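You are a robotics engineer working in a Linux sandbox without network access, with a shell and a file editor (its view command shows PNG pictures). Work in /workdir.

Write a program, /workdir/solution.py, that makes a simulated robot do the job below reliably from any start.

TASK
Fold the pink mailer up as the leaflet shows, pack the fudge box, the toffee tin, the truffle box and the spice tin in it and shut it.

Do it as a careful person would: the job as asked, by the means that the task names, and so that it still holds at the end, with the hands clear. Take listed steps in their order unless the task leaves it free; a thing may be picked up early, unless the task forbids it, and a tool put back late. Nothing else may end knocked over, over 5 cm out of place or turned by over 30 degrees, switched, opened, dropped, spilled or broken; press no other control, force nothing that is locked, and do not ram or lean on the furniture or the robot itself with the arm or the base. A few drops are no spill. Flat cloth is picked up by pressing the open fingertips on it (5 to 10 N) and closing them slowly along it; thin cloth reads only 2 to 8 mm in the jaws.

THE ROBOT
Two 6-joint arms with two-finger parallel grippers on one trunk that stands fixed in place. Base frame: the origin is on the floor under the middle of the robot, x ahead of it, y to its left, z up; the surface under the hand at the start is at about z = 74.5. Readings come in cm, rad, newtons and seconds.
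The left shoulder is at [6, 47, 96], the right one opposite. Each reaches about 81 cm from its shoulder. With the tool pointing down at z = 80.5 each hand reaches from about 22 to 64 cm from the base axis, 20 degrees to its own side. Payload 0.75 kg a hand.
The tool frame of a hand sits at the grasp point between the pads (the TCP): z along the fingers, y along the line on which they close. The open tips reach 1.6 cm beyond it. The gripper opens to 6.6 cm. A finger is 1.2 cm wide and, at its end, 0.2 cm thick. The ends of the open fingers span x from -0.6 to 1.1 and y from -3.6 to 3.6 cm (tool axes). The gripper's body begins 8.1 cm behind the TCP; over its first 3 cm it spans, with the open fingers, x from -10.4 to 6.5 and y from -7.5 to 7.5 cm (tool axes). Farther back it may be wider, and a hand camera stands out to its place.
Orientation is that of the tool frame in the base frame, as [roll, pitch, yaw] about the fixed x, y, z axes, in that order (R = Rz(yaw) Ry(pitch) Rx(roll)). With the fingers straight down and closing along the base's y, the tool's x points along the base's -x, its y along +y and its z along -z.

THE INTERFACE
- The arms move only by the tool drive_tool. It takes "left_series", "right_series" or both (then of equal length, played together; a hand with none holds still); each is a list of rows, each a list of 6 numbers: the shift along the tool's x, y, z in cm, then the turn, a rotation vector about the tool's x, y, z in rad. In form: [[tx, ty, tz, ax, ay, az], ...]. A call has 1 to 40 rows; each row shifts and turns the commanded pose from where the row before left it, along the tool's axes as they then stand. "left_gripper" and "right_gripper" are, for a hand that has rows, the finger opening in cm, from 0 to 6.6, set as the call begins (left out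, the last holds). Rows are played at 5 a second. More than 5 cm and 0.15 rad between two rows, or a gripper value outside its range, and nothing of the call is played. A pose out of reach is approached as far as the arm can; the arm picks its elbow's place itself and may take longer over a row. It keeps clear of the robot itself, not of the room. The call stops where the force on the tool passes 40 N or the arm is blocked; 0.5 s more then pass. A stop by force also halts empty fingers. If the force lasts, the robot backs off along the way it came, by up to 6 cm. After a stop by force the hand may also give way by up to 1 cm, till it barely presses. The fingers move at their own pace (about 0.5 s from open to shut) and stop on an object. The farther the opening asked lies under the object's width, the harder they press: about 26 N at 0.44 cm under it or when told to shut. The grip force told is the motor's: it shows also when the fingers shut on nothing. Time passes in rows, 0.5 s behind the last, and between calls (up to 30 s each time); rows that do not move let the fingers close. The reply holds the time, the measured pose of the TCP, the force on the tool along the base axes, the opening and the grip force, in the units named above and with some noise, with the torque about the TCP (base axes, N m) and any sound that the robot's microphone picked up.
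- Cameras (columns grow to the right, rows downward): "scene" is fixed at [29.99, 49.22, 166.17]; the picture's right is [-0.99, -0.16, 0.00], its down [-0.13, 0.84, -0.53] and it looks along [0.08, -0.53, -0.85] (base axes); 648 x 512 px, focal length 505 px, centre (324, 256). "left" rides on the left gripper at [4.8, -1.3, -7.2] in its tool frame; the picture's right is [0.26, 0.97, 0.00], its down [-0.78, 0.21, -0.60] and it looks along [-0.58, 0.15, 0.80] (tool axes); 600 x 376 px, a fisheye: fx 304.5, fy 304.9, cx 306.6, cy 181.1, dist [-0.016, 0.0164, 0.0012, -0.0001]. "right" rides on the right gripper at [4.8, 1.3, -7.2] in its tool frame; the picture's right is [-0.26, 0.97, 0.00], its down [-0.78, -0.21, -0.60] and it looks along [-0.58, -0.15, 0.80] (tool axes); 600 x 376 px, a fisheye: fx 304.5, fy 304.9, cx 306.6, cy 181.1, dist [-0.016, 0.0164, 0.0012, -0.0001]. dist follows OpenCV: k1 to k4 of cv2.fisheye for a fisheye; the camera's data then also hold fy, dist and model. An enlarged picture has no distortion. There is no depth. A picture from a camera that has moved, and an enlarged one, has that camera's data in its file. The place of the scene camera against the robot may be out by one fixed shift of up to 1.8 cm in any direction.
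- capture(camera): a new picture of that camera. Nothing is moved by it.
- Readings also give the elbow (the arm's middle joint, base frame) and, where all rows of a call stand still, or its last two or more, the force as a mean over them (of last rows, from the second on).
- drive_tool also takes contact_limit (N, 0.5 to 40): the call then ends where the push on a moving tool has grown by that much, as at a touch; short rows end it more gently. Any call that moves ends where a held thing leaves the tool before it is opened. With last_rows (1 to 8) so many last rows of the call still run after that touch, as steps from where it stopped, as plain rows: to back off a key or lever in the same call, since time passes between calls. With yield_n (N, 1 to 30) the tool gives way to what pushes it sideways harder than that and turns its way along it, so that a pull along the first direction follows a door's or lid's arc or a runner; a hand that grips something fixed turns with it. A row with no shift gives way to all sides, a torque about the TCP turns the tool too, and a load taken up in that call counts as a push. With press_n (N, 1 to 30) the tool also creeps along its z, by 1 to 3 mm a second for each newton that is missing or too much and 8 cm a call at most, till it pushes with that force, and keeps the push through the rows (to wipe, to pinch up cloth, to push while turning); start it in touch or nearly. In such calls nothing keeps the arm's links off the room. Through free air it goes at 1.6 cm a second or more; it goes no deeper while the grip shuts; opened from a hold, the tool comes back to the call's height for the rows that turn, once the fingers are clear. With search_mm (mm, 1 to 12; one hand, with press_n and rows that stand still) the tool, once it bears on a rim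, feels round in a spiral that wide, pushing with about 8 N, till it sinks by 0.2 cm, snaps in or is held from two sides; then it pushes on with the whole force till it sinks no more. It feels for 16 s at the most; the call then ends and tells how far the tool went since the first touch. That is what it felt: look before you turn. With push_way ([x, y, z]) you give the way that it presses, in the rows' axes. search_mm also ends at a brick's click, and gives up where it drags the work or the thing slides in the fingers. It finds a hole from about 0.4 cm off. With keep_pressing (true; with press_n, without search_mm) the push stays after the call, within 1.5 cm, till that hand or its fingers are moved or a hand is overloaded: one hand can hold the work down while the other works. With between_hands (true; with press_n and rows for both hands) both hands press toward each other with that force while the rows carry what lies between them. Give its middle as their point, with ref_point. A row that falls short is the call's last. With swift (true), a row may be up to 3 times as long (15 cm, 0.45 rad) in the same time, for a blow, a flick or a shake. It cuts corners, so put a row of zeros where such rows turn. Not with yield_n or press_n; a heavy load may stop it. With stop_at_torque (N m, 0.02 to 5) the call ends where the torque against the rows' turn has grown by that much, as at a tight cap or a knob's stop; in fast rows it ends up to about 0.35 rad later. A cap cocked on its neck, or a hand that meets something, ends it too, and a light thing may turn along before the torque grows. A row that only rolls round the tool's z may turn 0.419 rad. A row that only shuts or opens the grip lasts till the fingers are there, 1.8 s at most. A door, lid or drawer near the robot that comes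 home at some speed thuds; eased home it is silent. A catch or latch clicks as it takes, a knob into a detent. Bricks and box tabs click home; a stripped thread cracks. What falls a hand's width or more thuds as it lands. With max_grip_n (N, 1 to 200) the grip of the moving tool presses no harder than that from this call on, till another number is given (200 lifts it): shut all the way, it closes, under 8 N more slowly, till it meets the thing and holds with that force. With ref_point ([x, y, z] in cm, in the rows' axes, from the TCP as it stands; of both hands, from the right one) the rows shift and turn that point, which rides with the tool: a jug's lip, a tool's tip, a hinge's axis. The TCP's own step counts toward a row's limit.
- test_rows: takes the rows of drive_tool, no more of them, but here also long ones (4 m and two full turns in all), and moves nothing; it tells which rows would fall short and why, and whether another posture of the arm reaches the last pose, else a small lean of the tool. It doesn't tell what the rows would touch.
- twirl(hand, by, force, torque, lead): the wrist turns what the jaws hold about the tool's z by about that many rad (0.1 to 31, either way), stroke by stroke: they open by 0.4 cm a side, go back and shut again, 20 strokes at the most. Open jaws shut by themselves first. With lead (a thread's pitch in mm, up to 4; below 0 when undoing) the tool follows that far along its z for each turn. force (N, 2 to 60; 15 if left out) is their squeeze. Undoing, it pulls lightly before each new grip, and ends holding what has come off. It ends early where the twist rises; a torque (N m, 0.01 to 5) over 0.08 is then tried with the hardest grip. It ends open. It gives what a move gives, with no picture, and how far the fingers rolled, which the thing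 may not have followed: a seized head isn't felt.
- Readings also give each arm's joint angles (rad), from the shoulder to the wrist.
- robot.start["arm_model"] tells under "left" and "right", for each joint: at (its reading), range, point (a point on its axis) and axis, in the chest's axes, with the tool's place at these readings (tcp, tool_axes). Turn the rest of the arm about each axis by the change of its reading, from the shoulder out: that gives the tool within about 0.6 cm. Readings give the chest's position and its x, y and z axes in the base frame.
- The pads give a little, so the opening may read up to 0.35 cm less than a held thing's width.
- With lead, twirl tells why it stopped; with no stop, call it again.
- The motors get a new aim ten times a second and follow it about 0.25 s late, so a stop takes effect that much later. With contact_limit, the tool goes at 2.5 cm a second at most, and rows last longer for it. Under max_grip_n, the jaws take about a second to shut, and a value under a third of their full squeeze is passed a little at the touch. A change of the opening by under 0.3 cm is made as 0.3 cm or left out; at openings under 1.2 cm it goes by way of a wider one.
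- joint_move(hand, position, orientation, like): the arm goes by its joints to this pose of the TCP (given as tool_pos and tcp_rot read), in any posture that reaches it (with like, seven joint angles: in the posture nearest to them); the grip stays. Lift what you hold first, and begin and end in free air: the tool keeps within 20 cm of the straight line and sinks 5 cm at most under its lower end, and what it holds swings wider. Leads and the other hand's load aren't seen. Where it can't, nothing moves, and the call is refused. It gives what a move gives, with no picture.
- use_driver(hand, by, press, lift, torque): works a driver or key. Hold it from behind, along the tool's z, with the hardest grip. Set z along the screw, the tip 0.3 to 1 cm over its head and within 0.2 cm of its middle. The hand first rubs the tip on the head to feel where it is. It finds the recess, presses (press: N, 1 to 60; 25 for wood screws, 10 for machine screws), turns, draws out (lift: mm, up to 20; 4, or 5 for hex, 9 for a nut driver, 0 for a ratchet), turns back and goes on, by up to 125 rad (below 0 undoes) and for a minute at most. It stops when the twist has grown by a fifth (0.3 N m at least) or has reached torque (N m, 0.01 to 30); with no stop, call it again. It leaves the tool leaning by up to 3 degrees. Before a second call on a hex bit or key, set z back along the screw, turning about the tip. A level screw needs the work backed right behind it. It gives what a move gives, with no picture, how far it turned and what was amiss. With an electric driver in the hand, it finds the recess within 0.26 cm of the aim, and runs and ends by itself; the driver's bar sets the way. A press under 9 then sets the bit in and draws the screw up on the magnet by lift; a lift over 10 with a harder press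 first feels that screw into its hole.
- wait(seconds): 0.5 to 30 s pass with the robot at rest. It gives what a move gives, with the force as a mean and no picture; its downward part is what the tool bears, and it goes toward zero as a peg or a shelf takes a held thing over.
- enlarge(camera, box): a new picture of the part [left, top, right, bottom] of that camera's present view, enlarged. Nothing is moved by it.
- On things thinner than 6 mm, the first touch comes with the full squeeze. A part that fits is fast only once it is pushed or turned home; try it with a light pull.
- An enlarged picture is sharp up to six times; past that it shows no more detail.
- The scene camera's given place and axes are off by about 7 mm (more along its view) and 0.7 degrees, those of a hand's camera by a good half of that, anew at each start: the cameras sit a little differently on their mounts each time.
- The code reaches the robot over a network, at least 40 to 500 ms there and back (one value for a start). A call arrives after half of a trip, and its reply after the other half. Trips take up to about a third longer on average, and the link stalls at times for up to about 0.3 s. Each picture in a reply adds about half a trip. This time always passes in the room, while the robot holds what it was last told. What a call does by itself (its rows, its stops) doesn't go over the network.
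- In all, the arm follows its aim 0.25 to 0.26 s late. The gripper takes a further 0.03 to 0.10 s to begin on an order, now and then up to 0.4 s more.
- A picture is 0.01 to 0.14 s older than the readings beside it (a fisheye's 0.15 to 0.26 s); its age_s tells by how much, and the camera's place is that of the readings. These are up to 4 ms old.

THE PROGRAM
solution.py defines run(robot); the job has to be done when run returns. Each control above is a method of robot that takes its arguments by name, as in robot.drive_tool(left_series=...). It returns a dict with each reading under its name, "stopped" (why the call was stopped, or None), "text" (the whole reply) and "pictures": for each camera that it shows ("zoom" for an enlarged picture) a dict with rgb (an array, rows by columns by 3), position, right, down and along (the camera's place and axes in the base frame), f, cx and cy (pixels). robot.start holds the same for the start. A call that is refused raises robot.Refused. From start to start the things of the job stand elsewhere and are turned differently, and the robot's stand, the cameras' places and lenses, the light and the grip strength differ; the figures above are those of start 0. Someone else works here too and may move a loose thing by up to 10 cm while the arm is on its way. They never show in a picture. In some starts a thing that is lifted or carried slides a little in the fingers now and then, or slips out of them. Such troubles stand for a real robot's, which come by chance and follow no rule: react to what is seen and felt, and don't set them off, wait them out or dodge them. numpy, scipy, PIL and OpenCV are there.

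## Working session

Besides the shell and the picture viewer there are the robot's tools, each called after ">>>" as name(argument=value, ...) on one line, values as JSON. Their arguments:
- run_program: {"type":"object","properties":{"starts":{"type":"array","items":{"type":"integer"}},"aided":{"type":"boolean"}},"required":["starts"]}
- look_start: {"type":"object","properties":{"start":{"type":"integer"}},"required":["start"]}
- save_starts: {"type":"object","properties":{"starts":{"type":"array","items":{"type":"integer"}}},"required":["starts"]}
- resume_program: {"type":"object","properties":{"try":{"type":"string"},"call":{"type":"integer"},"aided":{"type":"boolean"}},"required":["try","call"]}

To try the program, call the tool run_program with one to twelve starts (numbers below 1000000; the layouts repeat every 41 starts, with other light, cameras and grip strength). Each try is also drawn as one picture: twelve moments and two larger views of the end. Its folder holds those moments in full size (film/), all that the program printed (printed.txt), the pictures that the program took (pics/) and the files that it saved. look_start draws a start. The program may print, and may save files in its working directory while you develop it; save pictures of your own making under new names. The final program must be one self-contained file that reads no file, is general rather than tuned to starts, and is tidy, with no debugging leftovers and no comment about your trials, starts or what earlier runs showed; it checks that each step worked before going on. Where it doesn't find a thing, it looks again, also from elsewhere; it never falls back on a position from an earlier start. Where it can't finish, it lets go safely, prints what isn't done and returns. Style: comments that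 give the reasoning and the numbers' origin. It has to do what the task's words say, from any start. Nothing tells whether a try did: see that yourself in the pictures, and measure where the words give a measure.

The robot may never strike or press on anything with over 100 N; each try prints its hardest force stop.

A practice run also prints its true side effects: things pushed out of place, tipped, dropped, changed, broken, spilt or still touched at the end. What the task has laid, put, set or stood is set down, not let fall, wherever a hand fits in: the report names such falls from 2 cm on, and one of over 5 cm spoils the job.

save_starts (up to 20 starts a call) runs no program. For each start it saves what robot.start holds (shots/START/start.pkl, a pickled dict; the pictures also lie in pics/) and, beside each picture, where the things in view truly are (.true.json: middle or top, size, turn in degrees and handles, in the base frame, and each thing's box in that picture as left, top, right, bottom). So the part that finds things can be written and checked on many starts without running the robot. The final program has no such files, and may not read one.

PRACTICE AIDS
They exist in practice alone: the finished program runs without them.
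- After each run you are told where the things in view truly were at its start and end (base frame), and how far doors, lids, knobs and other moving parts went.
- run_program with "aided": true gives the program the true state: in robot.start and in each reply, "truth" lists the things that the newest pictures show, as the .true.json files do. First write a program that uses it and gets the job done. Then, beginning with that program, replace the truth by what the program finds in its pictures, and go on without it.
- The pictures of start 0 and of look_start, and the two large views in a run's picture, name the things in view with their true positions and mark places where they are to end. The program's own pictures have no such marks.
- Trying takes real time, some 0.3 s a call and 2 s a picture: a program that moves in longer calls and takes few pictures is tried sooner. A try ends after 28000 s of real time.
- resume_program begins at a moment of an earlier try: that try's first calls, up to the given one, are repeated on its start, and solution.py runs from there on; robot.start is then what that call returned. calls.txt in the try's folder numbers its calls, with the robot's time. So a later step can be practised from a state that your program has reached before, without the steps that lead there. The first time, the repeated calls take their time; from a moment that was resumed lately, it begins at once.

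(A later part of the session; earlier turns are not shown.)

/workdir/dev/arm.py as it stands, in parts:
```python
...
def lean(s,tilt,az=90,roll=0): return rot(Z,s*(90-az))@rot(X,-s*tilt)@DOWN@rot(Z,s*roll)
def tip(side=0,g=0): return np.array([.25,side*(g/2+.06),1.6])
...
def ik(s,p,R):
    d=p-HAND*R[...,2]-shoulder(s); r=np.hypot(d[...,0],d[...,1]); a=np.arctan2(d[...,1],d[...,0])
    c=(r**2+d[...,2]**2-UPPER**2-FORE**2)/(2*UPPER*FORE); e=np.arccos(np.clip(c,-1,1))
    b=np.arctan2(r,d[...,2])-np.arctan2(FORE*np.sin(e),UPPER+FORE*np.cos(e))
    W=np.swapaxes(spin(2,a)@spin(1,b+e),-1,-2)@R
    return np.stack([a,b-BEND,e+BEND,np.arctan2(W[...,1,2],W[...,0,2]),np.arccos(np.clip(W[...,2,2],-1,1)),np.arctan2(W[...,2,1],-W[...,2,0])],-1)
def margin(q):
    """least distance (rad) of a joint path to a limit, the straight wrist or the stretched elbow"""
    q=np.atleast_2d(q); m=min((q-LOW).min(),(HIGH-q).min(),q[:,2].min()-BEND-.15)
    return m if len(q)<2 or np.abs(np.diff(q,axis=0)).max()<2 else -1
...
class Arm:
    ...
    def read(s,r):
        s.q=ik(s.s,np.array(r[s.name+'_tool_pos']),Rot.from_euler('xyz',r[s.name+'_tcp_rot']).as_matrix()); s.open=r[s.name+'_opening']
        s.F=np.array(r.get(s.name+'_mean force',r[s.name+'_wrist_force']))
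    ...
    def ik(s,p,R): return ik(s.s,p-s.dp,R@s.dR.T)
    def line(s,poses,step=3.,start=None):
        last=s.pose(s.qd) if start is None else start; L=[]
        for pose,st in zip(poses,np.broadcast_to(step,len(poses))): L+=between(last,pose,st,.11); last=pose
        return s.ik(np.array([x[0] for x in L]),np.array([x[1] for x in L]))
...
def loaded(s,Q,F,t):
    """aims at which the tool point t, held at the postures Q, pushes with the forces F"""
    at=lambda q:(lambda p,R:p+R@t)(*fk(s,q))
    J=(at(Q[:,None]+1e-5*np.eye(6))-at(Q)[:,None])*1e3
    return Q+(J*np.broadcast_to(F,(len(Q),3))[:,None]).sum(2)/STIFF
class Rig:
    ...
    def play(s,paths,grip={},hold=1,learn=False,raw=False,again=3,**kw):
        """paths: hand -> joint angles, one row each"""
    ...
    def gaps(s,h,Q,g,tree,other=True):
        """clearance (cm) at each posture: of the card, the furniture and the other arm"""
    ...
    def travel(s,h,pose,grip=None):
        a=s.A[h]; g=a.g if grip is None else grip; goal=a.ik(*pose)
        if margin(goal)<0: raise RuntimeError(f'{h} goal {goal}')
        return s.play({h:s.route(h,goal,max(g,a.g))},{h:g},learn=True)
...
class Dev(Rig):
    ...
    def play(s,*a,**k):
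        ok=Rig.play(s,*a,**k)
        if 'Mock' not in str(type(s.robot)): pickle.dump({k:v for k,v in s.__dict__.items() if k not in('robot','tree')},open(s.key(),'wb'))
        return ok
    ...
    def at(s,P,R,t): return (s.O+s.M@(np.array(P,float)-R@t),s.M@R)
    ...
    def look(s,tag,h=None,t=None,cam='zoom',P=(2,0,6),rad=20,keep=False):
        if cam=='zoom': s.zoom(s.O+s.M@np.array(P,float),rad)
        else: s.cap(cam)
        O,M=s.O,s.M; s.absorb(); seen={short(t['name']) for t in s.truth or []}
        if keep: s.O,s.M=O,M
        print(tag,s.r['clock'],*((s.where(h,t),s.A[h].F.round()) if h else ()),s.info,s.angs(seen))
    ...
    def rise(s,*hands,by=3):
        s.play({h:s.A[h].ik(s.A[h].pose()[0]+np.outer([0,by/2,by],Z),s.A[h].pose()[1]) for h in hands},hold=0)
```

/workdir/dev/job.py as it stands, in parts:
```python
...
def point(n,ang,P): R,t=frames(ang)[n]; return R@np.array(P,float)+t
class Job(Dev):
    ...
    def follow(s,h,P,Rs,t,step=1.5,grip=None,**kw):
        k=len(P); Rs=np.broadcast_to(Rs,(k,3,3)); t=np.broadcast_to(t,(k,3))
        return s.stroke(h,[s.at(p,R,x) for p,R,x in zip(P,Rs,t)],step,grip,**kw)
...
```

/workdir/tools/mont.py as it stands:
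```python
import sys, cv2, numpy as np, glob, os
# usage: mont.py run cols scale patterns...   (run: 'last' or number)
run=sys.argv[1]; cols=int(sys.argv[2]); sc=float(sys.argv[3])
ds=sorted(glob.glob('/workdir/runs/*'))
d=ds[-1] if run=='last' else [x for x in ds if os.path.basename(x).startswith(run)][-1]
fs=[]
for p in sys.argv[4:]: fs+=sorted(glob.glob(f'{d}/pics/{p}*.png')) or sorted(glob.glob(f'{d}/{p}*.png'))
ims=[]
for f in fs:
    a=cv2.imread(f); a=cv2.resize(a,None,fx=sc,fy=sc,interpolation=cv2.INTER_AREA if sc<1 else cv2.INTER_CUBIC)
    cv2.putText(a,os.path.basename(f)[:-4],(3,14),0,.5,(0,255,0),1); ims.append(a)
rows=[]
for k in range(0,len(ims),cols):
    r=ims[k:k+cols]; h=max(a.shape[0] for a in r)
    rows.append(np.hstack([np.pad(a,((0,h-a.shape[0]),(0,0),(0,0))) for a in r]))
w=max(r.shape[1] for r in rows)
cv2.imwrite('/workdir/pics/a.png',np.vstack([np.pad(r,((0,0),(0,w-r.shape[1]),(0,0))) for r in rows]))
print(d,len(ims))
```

View /workdir/pics/a.png

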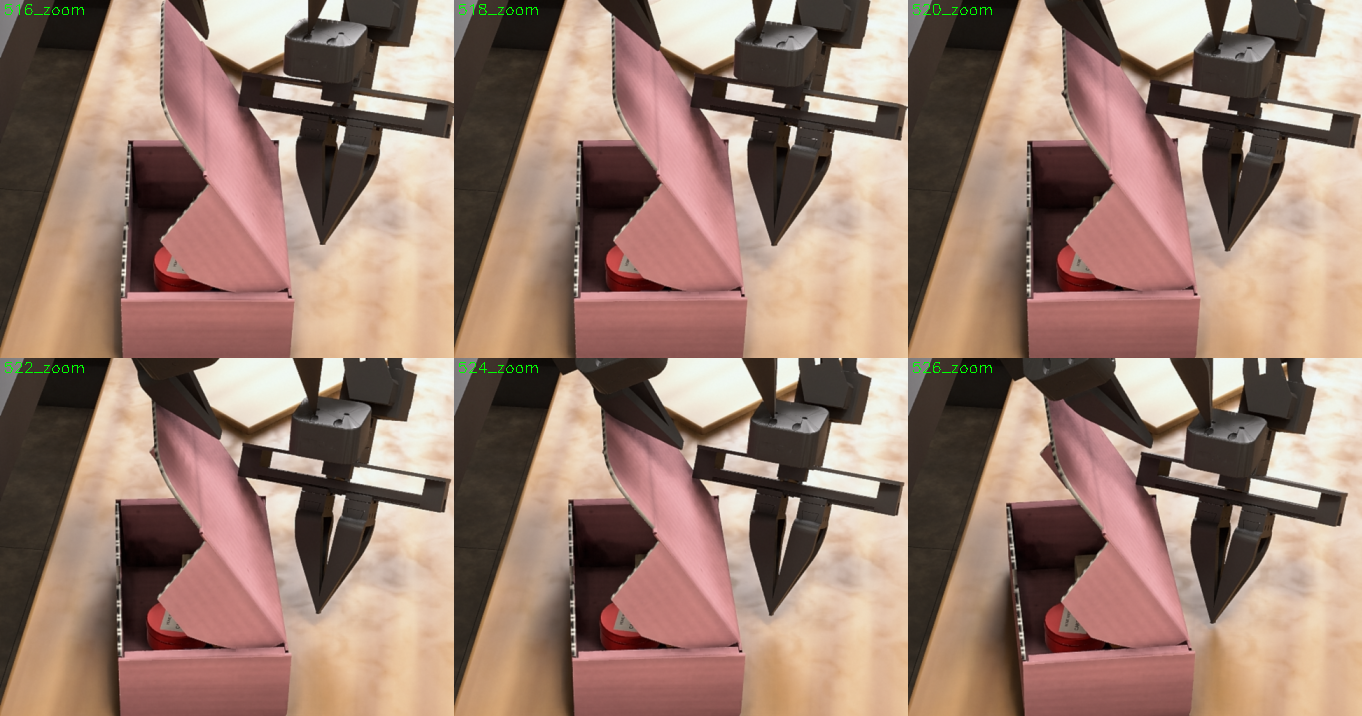

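```bash
cd /workdir; cat dev/arm.py; cat dev/lib.py | head -60
```

```text
from model import *
import re
from scipy.spatial import cKDTree
SIDES={'left':1,'right':-1}; OTHER={'left':'right','right':'left'}
def turn_vec(R): return Rot.from_matrix(R).as_rotvec()
def lean(s,tilt,az=90,roll=0): return rot(Z,s*(90-az))@rot(X,-s*tilt)@DOWN@rot(Z,s*roll)
def tip(side=0,g=0): return np.array([.25,side*(g/2+.06),1.6])
UPPER,BEND,FORE,HAND=30.585,.196,30.,19.98
LOW=np.array([-3.05,-1.82,.03,-3.05,.12,-3.05]); HIGH=np.array([3.05,1.22,3.11,3.05,2.2,3.05])
def spin(k,a):
    R=np.zeros(np.shape(a)+(3,3)); i,j=(k+1)%3,(k+2)%3
    R[...,k,k]=1; R[...,i,i]=R[...,j,j]=np.cos(a); R[...,j,i]=np.sin(a); R[...,i,j]=-np.sin(a); return R
def shoulder(s): return np.array([6.,47*s,96.])
def fk(s,q,joints=False):
    q=np.asarray(q); A=spin(2,q[...,0]); F=A@spin(1,q[...,1]+q[...,2])
    e=shoulder(s)+UPPER*(A@spin(1,q[...,1]+BEND))[...,2]; w=e+FORE*F[...,2]
    R=F@spin(2,q[...,3])@spin(1,q[...,4])@spin(2,q[...,5]); p=w+HAND*R[...,2]
    return (p,R,e,w) if joints else (p,R)
def ik(s,p,R):
    d=p-HAND*R[...,2]-shoulder(s); r=np.hypot(d[...,0],d[...,1]); a=np.arctan2(d[...,1],d[...,0])
    c=(r**2+d[...,2]**2-UPPER**2-FORE**2)/(2*UPPER*FORE); e=np.arccos(np.clip(c,-1,1))
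    b=np.arctan2(r,d[...,2])-np.arctan2(FORE*np.sin(e),UPPER+FORE*np.cos(e))
    W=np.swapaxes(spin(2,a)@spin(1,b+e),-1,-2)@R
    return np.stack([a,b-BEND,e+BEND,np.arctan2(W[...,1,2],W[...,0,2]),np.arccos(np.clip(W[...,2,2],-1,1)),np.arctan2(W[...,2,1],-W[...,2,0])],-1)
def margin(q):
    """least distance (rad) of a joint path to a limit, the straight wrist or the stretched elbow"""
    q=np.atleast_2d(q); m=min((q-LOW).min(),(HIGH-q).min(),q[:,2].min()-BEND-.15)
    return m if len(q)<2 or np.abs(np.diff(q,axis=0)).max()<2 else -1
def hand_balls(s,g):
    B=[]
    for sg in(1,-1):
        for d,xs,y,r in((1.2,(.2,),.35,.45),(2.4,(-.45,.6),.7,.55),(3.6,(-.9,.8),1.0,.7),(5,(-1.4,1.0),1.35,.9),(6.8,(-2,0,1.6),1.7,1.05),(8.3,(-1,1),1.7,1.1)):
            B+=[(x,sg*(g/2+y),1.6-d,r) for x in xs]
    B+=[(x,y,-8.7,1.6) for x in(-.8,.8) for y in np.linspace(-6.4,6.4,7)]
    B+=[(-9.3,y,-11.3,2.3) for y in(-.8,.8)]+[(-7.6,0,-12.7,2.5),(-4.5,0,-12.2,1.6),(5.3,-1.3*s,-8,1.5),(3.3,-s,-9,1.2),(0,0,-12,3.3),(0,0,-16,3.3),(0,0,-20,3.6)]
    return np.array(B)
def arm_balls(s,q,g):
    p,R,e,w=fk(s,np.atleast_2d(q),True); B=hand_balls(s,g); f=np.linspace(.15,1,6)[:,None]
    return np.concatenate([p[:,None]+B[:,:3]@np.swapaxes(R,1,2),w[:,None]+f*(e-w)[:,None]],1),np.r_[B[:,3],np.full(6,4.)]
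def panel_grid(step=.7):
    G={}
    for n in NAMES:
        poly=np.array(PANELS[n][3]); lo,hi=poly.min(0),poly.max(0)
        g=np.stack(np.meshgrid(*[np.linspace(a+.02,b-.02,int((b-a)/step)+2) for a,b in zip(lo,hi)]),-1).reshape(-1,2); g=np.r_[g[inside(poly,g)],poly]
        G[n]=np.c_[g,np.full(len(g),T/2)]
    return G
GRID=panel_grid()
def cloud(angs,skip=()):
    return np.vstack([GRID[n]@R.T+t for a in angs for n,(R,t) in frames(a).items() if n not in skip])
def between(a,b,step,turn):
    (p0,R0),(p,R)=a,b; w=turn_vec(R0.T@R); k=int(max(np.linalg.norm(p-p0)/step,np.linalg.norm(w)/turn)+1-1e-6) or 1
    return [(p0+(p-p0)*j/k,R0@Rot.from_rotvec(w*j/k).as_matrix()) for j in range(1,k+1)]
class Arm:
    def __init__(s,name,r):
        s.name=name; s.s=SIDES[name]
        s.lo=np.array([-3.5,-8,-13,-4.5,-2,-4])*1e-3; s.hi=np.array([3.5,30,4,4.5,8,4])*1e-3
        s.read(r); s.sync(); s.dp=np.zeros(3); s.dR=np.eye(3); s.g=s.open
    def read(s,r):
        s.q=ik(s.s,np.array(r[s.name+'_tool_pos']),Rot.from_euler('xyz',r[s.name+'_tcp_rot']).as_matrix()); s.open=r[s.name+'_opening']
        s.F=np.array(r.get(s.name+'_mean force',r[s.name+'_wrist_force']))
    def sync(s): s.qc=s.q.copy(); s.qd=s.q.copy()
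    def pose(s,q=None):
        p,R=fk(s.s,s.q if q is None else q); return p+s.dp,R@s.dR
    def ik(s,p,R): return ik(s.s,p-s.dp,R@s.dR.T)
    def line(s,poses,step=3.,start=None):
        last=s.pose(s.qd) if start is None else start; L=[]
        for pose,st in zip(poses,np.broadcast_to(step,len(poses))): L+=between(last,pose,st,.11); last=pose
        return s.ik(np.array([x[0] for x in L]),np.array([x[1] for x in L]))
STIFF=np.array([160,200,200,50,150,8.])
def loaded(s,Q,F,t):
    """aims at which the tool point t, held at the postures Q, pushes with the forces F"""
    at=lambda q:(lambda p,R:p+R@t)(*fk(s,q))
    J=(at(Q[:,None]+1e-5*np.eye(6))-at(Q)[:,None])*1e3
    return Q+(J*np.broadcast_to(F,(len(Q),3))[:,None]).sum(2)/STIFF
class Rig:
    def __init__(s,robot):
        s.robot=robot; s.r=robot.start; s.A={h:Arm(h,s.r) for h in SIDES}
        s.scene=robot.start['pictures'].get('scene') or s.cap('scene'); s.truth=robot.start.get("truth"); s.ang={n:0 for n in NAMES[1:]}; s.rng=np.random.default_rng(0)
        s.tree=None
    cap=Bot.cap; zoom=Bot.zoom
    def play(s,paths,grip={},hold=1,learn=False,raw=False,again=3,**kw):
        """paths: hand -> joint angles, one row each"""
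        n=max(len(q) for q in paths.values())+hold; plan={}; runs={}
        for h,Q in paths.items():
            a=s.A[h]
            if margin(np.r_[[a.qd],Q])<-.07 or (Q[:,2]<BEND+.01).any(): raise RuntimeError(f'{h} cannot reach {Q.min(0)} {Q.max(0)}')
            q=a.qd; o=a.qc-q; L=[]; run=np.zeros(6)
            for q2 in list(Q)+[Q[-1]]*(n-len(Q)):
                d=q2-q; o=np.clip(o+12*d,-a.hi,-a.lo); run=np.where(run*d>=0,run+d,d); q=q2; L.append((q,q if raw else q+o))
            plan[h]=L; runs[h]=run
        seq={h:[] for h in paths}; prev={h:fk(s.A[h].s,s.A[h].qc) for h in paths}
        for i in range(n):
            tgt={h:fk(s.A[h].s,plan[h][i][1]) for h in paths}
            k=max(len(between(prev[h],tgt[h],4.9,.148)) for h in paths)
            for h in paths:
                (p0,R0),(p,R)=prev[h],tgt[h]; w=turn_vec(R0.T@R)
                for j in range(1,k+1):
                    pj,Rj=p0+(p-p0)*j/k,R0@Rot.from_rotvec(w*j/k).as_matrix(); pp,Rp=prev[h]
                    seq[h].append(([float(x) for x in np.r_[Rp.T@(pj-pp),turn_vec(Rp.T@Rj)]],plan[h][i],i)); prev[h]=(pj,Rj)
        N=len(seq[h])
        for a0 in range(0,N,40):
            args=dict(kw)
            for h in paths:
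                args[h+'_series']=[x[0] for x in seq[h][a0:a0+40]]
                if h in grip: args[h+'_gripper']=s.A[h].g=grip[h]
            s.r=s.robot.drive_tool(**args)
            for a in s.A.values(): a.read(s.r)
            extra=[l for l in s.r['text'].split('\n') if not re.match(r'(stops so far|clock|left_|right_|chest|left joints|right joints)',l)]
            if extra: print('   NOTE',s.r['clock'],extra)
            for h in paths: a=s.A[h]; a.qd,a.qc=np.array(seq[h][min(N,a0+40)-1][1])
            if s.r['stopped']:
                for a in s.A.values(): a.sync()
                if 'left the tool' in s.r['stopped'] and again:
                    m=re.search(r'row (\d+)',s.r['stopped']); i=seq[h][min(N-1,a0+int(m.group(1))-1)][2]
                    return Rig.play(s,{h:Q[min(i,len(Q)-1):] for h,Q in paths.items()},grip,hold,learn,raw,again-1,**kw)
                return False
        if raw:
            for h in paths: s.A[h].qd=s.A[h].q.copy()
        if learn:
            for h in paths:
                a=s.A[h]; e=a.q-a.qc; run=runs[h]
                a.lo=np.where(run>.02,a.lo+.5*np.clip(e-a.lo,-.01,.01),a.lo); a.hi=np.where(run<-.02,a.hi+.5*np.clip(e-a.hi,-.01,.01),a.hi); a.hi=np.maximum(a.hi,a.lo); a.qd=a.q.copy()
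        return True
    def stroke(s,h,poses,step=1.,grip=None,**kw):
        return s.play({h:s.A[h].line(poses,step)},{} if grip is None else {h:grip},**kw)
    def gaps(s,h,Q,g,tree,other=True):
        """clearance (cm) at each posture: of the card, the furniture and the other arm"""
        a=s.A[h]; P,r=arm_balls(a.s,Q,g); P=P+a.dp
        d=np.minimum(tree.query(P,distance_upper_bound=12)[0],P[...,2]-74.5)
        d=np.minimum(d,np.hypot(np.maximum(P[...,0]-18.3,0),np.maximum(P[...,2]-81.4,0)))
        if other:
            o=s.A[OTHER[h]]; Po,ro=arm_balls(o.s,o.q,o.g)
            d=np.minimum(d,(np.linalg.norm(P[:,:,None]-Po[0]-o.dp,axis=3)-ro).min(2)-1)
        return (d-r).min(1)
    def joint_line(s,h,qs):
        Q=[]
        for q0,q1 in zip(qs,qs[1:]):
            f=np.linspace(0,1,41)[:,None]; L=q0+f*(q1-q0); p,R=fk(s.A[h].s,L)
            c=np.max([np.linalg.norm(np.diff(p,axis=0),axis=1)/4.2,np.linalg.norm(turn_vec(np.swapaxes(R[:-1],1,2)@R[1:]),axis=1)/.135,np.full(40,np.abs(q1-q0).max()/40/.2)],0)
            c=np.r_[0,np.cumsum(c)]; Q+=list(q0+np.interp(np.linspace(0,c[-1],int(c[-1])+2)[1:],c,f[:,0])[:,None]*(q1-q0))
        return np.array(Q)
    def route(s,h,goal,g,room=2.5):
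        a=s.A[h]; ends=np.array([a.q,goal]); e=s.gaps(h,ends,g,s.tree)-.3; pe,Re=fk(a.s,ends)
        def ok(Q):
            Q=np.r_[(Q+np.r_[[a.q],Q[:-1]])/2,Q]; p=fk(a.s,Q)[0]
            need=np.minimum(room,(e+.15*np.linalg.norm(p[:,None]-pe,axis=2)).min(1)); return (s.gaps(h,Q,g,s.tree)>=need).all()
        C=[s.joint_line(h,ends)]
        if ok(C[0]): return C[0]
        for i in range(300):
            out=[a.ik(p+a.dp-R[:,2]*s.rng.uniform(0,8)+Z*s.rng.uniform(0,8+i/15)+s.rng.normal(size=3)*i/60*[1,1,0],R@a.dR) for p,R in zip(pe,Re)]
            if min(margin(q) for q in out)>0: C.append(s.joint_line(h,[a.q]+[out[:1],out[1:],out][i%3]+[goal]))
        for Q in sorted(C[1:],key=len):
            if ok(Q): return Q
        raise RuntimeError(f'no way for {h}; ends {e}')
    def travel(s,h,pose,grip=None):
        a=s.A[h]; g=a.g if grip is None else grip; goal=a.ik(*pose)
        if margin(goal)<0: raise RuntimeError(f'{h} goal {goal}')
        return s.play({h:s.route(h,goal,max(g,a.g))},{h:g},learn=True)
SHORT={'left':'L','right':'R','outer wall':'OW','wall top':'WT','inner wall':'IW','front ear':'FE','back ear':'BE','lid wing':'WG','front wall':'FW','back wall':'BW','lid':'LID','tuck flap':'TF'}
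def short(n):
    n=n[12:]
    if n in SHORT: return SHORT[n]
    s,_,r=n.partition(' '); return SHORT.get(s,s)+SHORT.get(r,r)
class Dev(Rig):
    digits=0
    """development only: state from the truth"""
    def key(s): return f"/workdir/dev/states/{s.r['clock']}_{s.r['left_tool_pos'][0]}_{s.r['right_tool_pos'][1]}.pkl"
    def __init__(s,robot):
        s.robot=robot; s.r=robot.start
        if s.r['clock']>0:
            D='/workdir/dev/states/'; C=[pickle.load(open(D+f,'rb')) for f in os.listdir(D) if -.05<s.r['clock']-float(f.split('_')[0])<4]
            dist=lambda c:sum(np.abs(np.array(c['r'][h+'_tool_pos'])-s.r[h+'_tool_pos']).sum() for h in SIDES)+.05*(s.r['clock']-c['r']['clock'])
            c=min(C,key=dist); print('state',c['r']['clock'],round(dist(c),2)); s.__dict__.update(c); s.robot=robot; s.zoom(s.O+2*Z,20); s.absorb()
        else: Rig.__init__(s,robot); s.absorb()
    def play(s,*a,**k):
        ok=Rig.play(s,*a,**k)
        if 'Mock' not in str(type(s.robot)): pickle.dump({k:v for k,v in s.__dict__.items() if k not in('robot','tree')},open(s.key(),'wb'))
        return ok
    def absorb(s):
        for t in s.truth or []:
            if t['name']=='pink mailer': s.O,s.M=mailer([t]); s.info=f"[{t['centre']} yaw {t['yaw']+90:.0f} tilt {t['tilt']}]"
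            elif 'now' in t: s.ang[short(t['name'])]=t['now']
        s.tree=cKDTree(s.O+cloud([s.ang])@s.M.T)
    def at(s,P,R,t): return (s.O+s.M@(np.array(P,float)-R@t),s.M@R)
    def where(s,h,t): p,R=s.A[h].pose(); return s.M.T@(p+R@t-s.O)
    def on(s,n,ang,P): R,t=frames(ang)[n]; return R@np.array(P,float)+t
    def look(s,tag,h=None,t=None,cam='zoom',P=(2,0,6),rad=20,keep=False):
        if cam=='zoom': s.zoom(s.O+s.M@np.array(P,float),rad)
        else: s.cap(cam)
        O,M=s.O,s.M; s.absorb(); seen={short(t['name']) for t in s.truth or []}
        if keep: s.O,s.M=O,M
        print(tag,s.r['clock'],*((s.where(h,t),s.A[h].F.round()) if h else ()),s.info,s.angs(seen))
    show=None
    def angs(s,seen): return ' '.join(f"{k}={v:.0f}{'' if k in seen else '?'}" for k,v in s.ang.items() if (k in s.show if s.show else abs(v)>1.5))
    def press(s,spots,F=16):
        """spots: hand -> (point on the card in the mailer's frame, tool axes)"""
        t=tip()
        for h,(P,R) in spots.items(): s.travel(h,s.at(np.array(P)+2.5*Z,R,t),grip=0)
        Q={h:s.A[h].line([s.at(P,R,t)],.8) for h,(P,R) in spots.items()}
        s.play({h:np.r_[q,loaded(s.A[h].s,q[-1:],-F*Z*.5,t),loaded(s.A[h].s,q[-1:],-F*Z,t)] for h,q in Q.items()})
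        s.play({h:loaded(s.A[h].s,s.A[h].q[None],-F*Z,t) for h in Q},hold=0)
    def rise(s,*hands,by=3):
        s.play({h:s.A[h].ik(s.A[h].pose()[0]+np.outer([0,by/2,by],Z),s.A[h].pose()[1]) for h in hands},hold=0)
import numpy as np, json, os, time, cv2, pickle
from scipy.spatial.transform import Rotation as Rot
np.set_printoptions(precision=2,suppress=True,linewidth=160)
def unit(v):
    v=np.asarray(v,float); return v/np.linalg.norm(v)
def axes(z,x=None,y=None):
    z=unit(z)
    if x is not None:
        x=unit(np.asarray(x,float)-z*np.dot(x,z)); y=np.cross(z,x)
    else:
        y=unit(np.asarray(y,float)-z*np.dot(y,z)); x=np.cross(y,z)
    return np.c_[x,y,z]
def rot(axis,deg): return Rot.from_rotvec(unit(axis)*np.radians(deg)).as_matrix()
def project(c,P):
    q=(np.atleast_2d(P)-np.array(c['position']))@np.array([c['right'],c['down'],c['along']]).T
    if c.get('model')=='fisheye':
        r=np.hypot(q[:,0],q[:,1]); th=np.arctan2(r,q[:,2]); k=c['dist']
        s=th*(1+k[0]*th**2+k[1]*th**4+k[2]*th**6+k[3]*th**8)/np.maximum(r,1e-9)
        return np.c_[c['cx']+c['f']*q[:,0]*s,c['cy']+c['fy']*q[:,1]*s]
    return np.c_[c['cx']+c['f']*q[:,0]/q[:,2],c['cy']+c['f']*q[:,1]/q[:,2]]
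class Bot:
    def __init__(s,robot):
        s.robot=robot; s.r=robot.start; s.cmd={h:s.pose(h) for h in('left','right')}
        s.scene=robot.start['pictures'].get('scene') or s.cap('scene')
    def pose(s,h): return np.array(s.r[h+'_tool_pos']),Rot.from_euler('xyz',s.r[h+'_tcp_rot']).as_matrix()
    def force(s,h): return np.array(s.r.get(h+'_mean force',s.r[h+'_wrist_force']))
    def cap(s,c):
        r=s.robot.capture(camera=c); s.truth=r.get('truth'); return r['pictures'][c]
    def zoom(s,P,rad):
        p=project(s.scene,P)[0]; w=rad*s.scene['f']/np.linalg.norm(np.array(P)-s.scene['position'])
        b=[max(0,p[0]-w*1.26),max(0,p[1]-w),min(648,p[0]+w*1.26),min(512,p[1]+w)]
        r=s.robot.enlarge(camera='scene',box=[int(x) for x in b]); s.truth=r.get('truth'); return r['pictures']['zoom']
    def drive(s,paths,grip={},step=3.,turn=.12,hold=1,**kw):
        """paths: hand -> list of (p,R) way points, the same number for each hand"""
        poses={h:[] for h in paths}; n=len(next(iter(paths.values())))
        last=dict(s.cmd)
        for i in range(n):
            k=1
            for h in paths:
                p,R=paths[h][i]; p0,R0=last[h]
                k=max(k,int(np.ceil(max(np.linalg.norm(p-p0)/step,np.linalg.norm(Rot.from_matrix(R0.T@R).as_rotvec())/turn)-1e-6)))
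            for h in paths:
                p,R=paths[h][i]; p=np.array(p,float); p0,R0=last[h]; w=Rot.from_matrix(R0.T@R).as_rotvec()
                poses[h]+=[(p0+(p-p0)*j/k,R0@Rot.from_rotvec(w*j/k).as_matrix()) for j in range(1,k+1)]
                last[h]=(p,R)
        for h in paths: poses[h]+=[poses[h][-1]]*hold
        N=len(poses[h])
        for a in range(0,N,40):
            args=dict(kw)
            for h in paths:
                rows=[]; p0,R0=s.cmd[h]
                for p,R in poses[h][a:a+40]:
                    rows.append([float(x) for x in np.r_[R0.T@(p-p0),Rot.from_matrix(R0.T@R).as_rotvec()]]); p0,R0=p,R
                args[h+'_series']=rows
                if h in grip: args[h+'_gripper']=grip[h]
            s.r=s.robot.drive_tool(**args); s.truth=s.r.get('truth')
            if 'sound' in s.r['text'] or 'hear' in s.r['text']: print('   SOUND',[l for l in s.r['text'].split('\n') if 'sound' in l or 'hear' in l])
            if s.r['stopped']:
                import re
                m=re.search(r'row (\d+)',s.r['stopped']); i=a+int(m.group(1))-1 if m else min(N,a+40)-1
```

```bash
cd /workdir; cat > solution.py <<'EOF'
import sys; sys.path.insert(0,'/workdir/dev')
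from job import *
def run(robot):
    b=Job(robot); b.show='LID LWG RWG TF'.split(); h='right'; a=b.A[h]; s=a.s; t=tip(); L=b.A['left']; U=b.M[:,0]
    def tell(tag,keep=True): b.look(f'{tag} {a.open} {a.F.round()} {L.F.round()}',P=(0,0,9),rad=13,keep=keep)
    b.travel('right',(np.array([33,-27,100.]),DOWN))
    P=np.array([6.5,0,3.5])
    for az in (180,170,160,150):
      for roll in (90,-90):
        RL=lean(1,35,az,roll); q=L.ik(*b.at(P,RL,t)); print(az,roll,RL[:,0],q,margin(q))
    RL=lean(1,35,180,90); RL=RL if RL[0,0]<0 else lean(1,35,180,-90)
    b.travel('left',b.at(P+[1.5,0,0]-3*RL[:,2],RL,t),4); b.follow('left',[P+[1.5,0,0],P],RL,t,.8); ql=L.ik(*b.at(P,RL,t))
    # lid, flap, distance from the hinge, lean, opening, load
    K=np.array([(32,-25,4.7,5,6.6,0),(32,0,4.7,5,6.6,0),(32,30,4.6,8,6.6,1),(33,60,4.5,12,6.6,2),(33,80,4.3,15,6.6,4),(34,100,4.1,20,6.6,5),(35,116,4,25,6.6,6),(35,116,4,25,4.,6),
       (45,116,4,25,4.1,6),(55,116,4,25,4.3,6),(65,114,3.7,22,4.6,5),(75,104,2,10,4.8,2),(86,85,.2,-3,5,0)])
    def pose(k):
        R=lean(s,k[3],0,0); f=-np.sign(R[0,1]); return b.at(point('TF',{'BW':89,'LID':k[0],'TF':k[1]},(22.42+k[2],0,-.1)),R,tip(f,k[4])),tip(f,k[4])
    print(lean(s,5,0,0)[:,0])
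    far=cKDTree([[0,0,0]])
    b.travel(h,pose(K[0])[0],6.6); last=pose(K[0])[0]
    for i,k in enumerate(K[1:],1):
        p,tt=pose(k); q=a.line([p],1.,last); last=p; ph=np.radians(k[0]+k[1]); F=np.linspace(K[i-1,5],k[5],len(q)+1)[1:]; n=b.M@[-np.cos(ph),0,-np.sin(ph)]
        print('gap',b.gaps(h,q,k[4],far).min().round(1),margin(q).round(2))
        assert b.play({h:loaded(s,q,np.outer(F,n),tt),'left':loaded(1,np.tile(ql,(len(q),1)),np.outer(-F*max(0,-np.cos(ph)),U),t)},{h:k[4]})
        if i>1: tell(k[:2])
    b.rise(h,by=6); tell('free',False)
EOF
tools/py tools/dry.py t713.3 2>&1 | cut -c1-150
```

```text
state 713.3 0.0
180 90 [ 0.82  0.   -0.57] [-0.77  1.38  0.2  -0.44  2.01  2.31] -0.15733136626029043
180 -90 [-0.82  0.    0.57] [-0.76  1.38  0.2  -0.44  2.01 -0.83] -0.16135766789890615
170 90 [ 0.81  0.14 -0.57] [-0.75  1.38  0.2  -0.5   1.94  2.16] -0.15738768639880996
170 -90 [-0.81 -0.14  0.57] [-0.74  1.38  0.2  -0.49  1.94 -0.97] -0.1615071741080445
160 90 [ 0.77  0.28 -0.57] [-0.73  1.38  0.2  -0.54  1.86  2.02] -0.15745472554666717
160 -90 [-0.77 -0.28  0.57] [-0.72  1.38  0.2  -0.54  1.86 -1.12] -0.16168546482981627
150 90 [ 0.71  0.41 -0.57] [-0.72  1.38  0.2  -0.58  1.78  1.88] -0.1575323615818871
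150 -90 [-0.71 -0.41  0.57] [-0.71  1.38  0.2  -0.58  1.77 -1.26] -0.16189239942150202
Traceback (most recent call last):
  File "/workdir/tools/dry.py", line 28, in <module>
    import os; os.chdir('/tmp'); m=Mock(sys.argv[1]); runpy.run_path('/workdir/solution.py')['run'](m); print('dry ok',m.r['clock'])
                                                      ~~~~~~~~~~~~~~~~~~~~~~~~~~~~~~~~~~~~~~~~~~~~~^^^
  File "/workdir/solution.py", line 12, in run
    b.travel('left',b.at(P+[1.5,0,0]-3*RL[:,2],RL,t),4); b.follow('left',[P+[1.5,0,0],P],RL,t,.8); ql=L.ik(*b.at(P,RL,t))
    ~~~~~~~~^^^^^^^^^^^^^^^^^^^^^^^^^^^^^^^^^^^^^^^^^^^
  File "/workdir/dev/arm.py", line 157, in travel
    if margin(goal)<0: raise RuntimeError(f'{h} goal {goal}')
                       ^^^^^^^^^^^^^^^^^^^^^^^^^^^^^^^^^^^^^^
RuntimeError: left goal [-0.74  1.35  0.2  -0.43  2.05 -0.81]
```

```bash
cd /workdir; python3 - <<'EOF'
s=open('solution.py').read()
i=s.index("    P=np.array([6.5,0,3.5])"); j=s.index("    # lid, flap")
s=s[:i]+"""    P=np.array([6.8,1.5,3.5]); RL=lean(1,55,112,0); print(RL[:,0],L.ik(*b.at(P,RL,t)))
    b.travel('left',b.at(P+[2,0,0]-3*RL[:,2],RL,t),0); b.follow('left',[P+[2,0,0],P],RL,t,.8); ql=L.ik(*b.at(P,RL,t)); print('card',b.gaps('left',ql,0,b.tree,False))
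"""+s[j:]
open('solution.py','w').write(s)
EOF
tools/py tools/dry.py t713.3 2>&1 | grep -v LID= | cut -c1-150
```

```text
state 713.3 0.0
[-0.93  0.37  0.  ] [-0.59  1.1   0.96 -1.07  1.17  0.33]
card [0.72]
[-0.  1.  0.]
gap 6.4 0.24
gap 6.4 0.43
gap 6.1 0.36
gap 5.6 0.32
gap 5.1 0.26
gap 4.6 0.18
gap 5.2 0.15
gap 5.7 0.11
gap 5.9 0.08
gap 5.7 0.09
gap 4.9 0.22
gap 2.7 0.38
dry ok 745.5
```

>>> resume_program(try="094_start5", call=426, aided=true)

```text
start 5: the program ran to its end; ended at 751 s after 30 calls; force stops 0; side effects: gift lid is still touched; gift flap is still touched; gift truffles does not stay where it was left; gift toffee does not stay where it was left; gift fudge does not stay where it was left; gift spice does not stay where it was left; picture: runs/103_start5/film.png
truly, at the start (base frame, cm): pink mailer middle [33.4, -2.4, 74.6], turned -93.0 degrees; fudge box middle [41.5, 40.4, 76.3], turned 143.0 degrees; pink mailer inside top [33.8, -2.4, 74.8], turned -93.0 degrees; toffee tin middle [35.6, 33.6, 76.3], turned 132.0 degrees; truffle box middle [34.4, -45.9, 76.3], turned 6.0 degrees; spice tin middle [34.0, -36.9, 76.3], turned -5.0 degrees; pink mailer left outer wall middle [34.2, 9.8, 74.6], turned to -0.0 degrees (shut 90.0, open 0.0); pink mailer left wall top middle [34.4, 13.1, 74.6], turned to 0.0 degrees (shut 90.0, open 0.0); pink mailer left inner wall middle [34.6, 16.2, 74.6], turned to 0.0 degrees (shut 90.0, open 0.0); pink mailer left front ear middle [25.7, 9.6, 74.6], turned to -0.0 degrees (shut 90.0, open 0.0); pink mailer left back ear middle [42.5, 8.6, 74.6], turned to 0.0 degrees (shut 90.0, open 0.0); pink mailer right inner wall middle [32.3, -21.0, 74.6], turned to 0.0 degrees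 (shut 90.0, open 0.0); pink mailer right wall top middle [32.5, -17.8, 74.6], turned to 0.0 degrees (shut 90.0, open 0.0); pink mailer front wall middle [24.9, -1.9, 74.6], turned to 0.0 degrees (shut 90.0, open 0.0); pink mailer back wall middle [42.0, -2.9, 74.6], turned to -0.0 degrees (shut 90.0, open 0.0); pink mailer right outer wall middle [32.7, -14.6, 74.6], turned to -0.0 degrees (shut 90.0, open 0.0)
truly, at the end (base frame, cm): pink mailer middle [32.6, -1.4, 75.3], turned -91.0 degrees; fudge box middle [35.0, 3.9, 76.3], turned -1.0 degrees; pink mailer inside top [33.0, -1.4, 75.4], turned -91.0 degrees; toffee tin middle [35.4, -2.3, 76.2], turned 31.0 degrees; truffle box middle [34.4, -7.4, 76.3], turned -180.0 degrees; spice tin middle [30.8, -2.0, 76.6], turned 78.0 degrees; pink mailer tuck flap middle [36.7, -1.5, 91.2], turned to 100.6 degrees (shut 90.0, open 0.0); pink mailer lid middle [39.0, -1.6, 86.1], turned to 2.2 degrees (shut 90.0, open 0.0); pink mailer back wall middle [38.5, -1.5, 77.8], turned to 89.6 degrees (shut 90.0, open 0.0); pink mailer right lid wing middle [37.1, -11.0, 86.3], turned to 52.6 degrees (shut 90.0, open 0.0); pink mailer left lid wing middle [37.5, 8.1, 86.3], turned to 49.3 degrees (shut 90.0, open 0.0); pink mailer right wall top middle [32.9, -10.4, 81.1], turned to 91.5 degrees (shut 90.0, open 0.0); pink mailer left wall top middle [33.2, 7.6, 81.1], turned to 90.7 degrees (shut 90.0, open 0.0); pink mailer left inner wall middle [33.0, 7.2, 78.2], turned to 88.6 degrees (shut 90.0, open 0.0); pink mailer right inner wall middle [32.7, -10.1, 78.2], turned to 87.8 degrees (shut 90.0, open 0.0); pink mailer front wall middle [27.2, -1.3, 78.6], turned to 89.5 degrees (shut 90.0, open 0.0)
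truly, parts that move: pink mailer left outer wall turns from 90 (shut) to 0 (open) degrees: -0 at the start, -0 to 89.5 on the way, 89.5 at the end; pink mailer left wall top turns from 90 (shut) to 0 (open) degrees: 0 at the start, 0 to 91.4 on the way, 90.7 at the end; pink mailer left inner wall turns from 90 (shut) to 0 (open) degrees: 0 at the start, 0 to 88.6 on the way, 88.6 at the end; pink mailer left front ear turns from 90 (shut) to 0 (open) degrees: -0 at the start, -0 to 89.5 on the way, 89.5 at the end; pink mailer left back ear turns from 90 (shut) to 0 (open) degrees: 0 at the start, 0 to 0 on the way, 0 at the end; pink mailer right inner wall turns from 90 (shut) to 0 (open) degrees: 0 at the start, 0 to 87.8 on the way, 87.8 at the end; pink mailer right wall top turns from 90 (shut) to 0 (open) degrees: 0 at the start, 0 to 91.5 on the way, 91.5 at the end; pink mailer front wall turns from 90 (shut) to 0 (open) degrees: 0 at the start, 0 to 89.5 on the way, 89.5 at the end
state 713.3 0.36
[-0.93  0.37  0.  ] [-0.59  1.08  0.99 -1.08  1.15  0.34]
card [0.73]
[-0.  1.  0.]
gap 7.0 0.24
gap 6.9 0.44
[32. 30.] 6.55 [14. 19.  9.] [13. -8. -6.] 730.7 [[38.2, -1.5, 74.8] yaw -1 tilt 1] LID=32 TF=11 LWG=83 RWG=82
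gap 6.3 0.38
[33. 60.] 6.58 [12. 19.  7.] [14. -9. -7.] 732.5 [[38.2, -1.5, 74.6] yaw -1 tilt 0] LID=32 TF=51 LWG=83 RWG=83
gap 5.7 0.34
[33. 80.] 6.61 [2. 6. 8.] [14. -8. -4.] 734.1 [[38.2, -1.5, 74.6] yaw -1 tilt 0] LID=32 TF=77 LWG=82 RWG=82
gap 5.0 0.27
[ 34. 100.] 6.61 [ 8. 19.  4.] [ 8. -3.  1.] 736.0 [[38.2, -1.5, 74.6] yaw -1 tilt 0] LID=32 TF=104 LWG=82 RWG=82
gap 4.6 0.2
[ 35. 116.] 6.61 [ 8. 18.  2.] [-3.  5.  4.] 737.5 [[38.1, -1.5, 74.6] yaw -1 tilt 0] LID=32 TF=123 LWG=82 RWG=82
gap 5.6 0.16
[ 35. 116.] 4.03 [ 8. 18.  0.] [-2.  4.  4.] 739.0 [[38.0, -1.6, 74.6] yaw 0 tilt 0] LID=28 TF=128 LWG=81 RWG=82
gap 6.0 0.12
[ 45. 116.] 4.09 [ 6. 11.  7.] [-8.  7.  4.] 740.7 [[38.0, -1.6, 74.6] yaw 0 tilt 0] LID=32 TF=130 LWG=82 RWG=82
gap 6.4 0.09
[ 55. 116.] 4.38 [3. 1. 8.] [-2.  1.  3.] 742.9 [[37.4, -1.6, 74.6] yaw -1 tilt 0] LID=32 TF=129 LWG=82 RWG=82
gap 5.7 0.11
[ 65. 114.] 4.67 [ -5. -14.  10.] [-6.  3.  2.] 744.8 [[37.4, -1.6, 74.6] yaw -1 tilt 0] LID=32 TF=124 LWG=82 RWG=82
gap 4.6 0.24
[ 75. 104.] 4.9 [ -3. -10.   7.] [-3.  2. -6.] 746.9 [[35.7, -1.3, 74.6] yaw -2 tilt 0] LID=23 TF=126 LWG=59 RWG=54
gap 2.8 0.4
[86. 85.] 5.1 [ -8. -15.   5.] [-0.  0. -6.] 749.2 [[33.7, -1.2, 74.6] yaw -1 tilt 0] LID=17 TF=138 LWG=49 RWG=53
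free 5.1 [ -2.  -1. -10.] [ 0. -1. -5.] 750.9 [[32.6, -1.4, 75.6] yaw -1 tilt 5] LID=4 TF=103 LWG=49 RWG=53
```

```bash
cd /workdir; ls runs/103_start5/pics | grep png | tr '\n' ' '; python3 tools/mont.py last 4 0.55 520 524 526 528 530 532 534 536
```

```text
508_zoom.png 509_zoom.png 516_zoom.png 518_zoom.png 520_zoom.png 522_zoom.png 524_zoom.png 526_zoom.png 528_zoom.png 530_zoom.png 532_zoom.png 534_zoom.png 536_zoom.png 539_zoom.png /workdir/runs/103_start5 8
```

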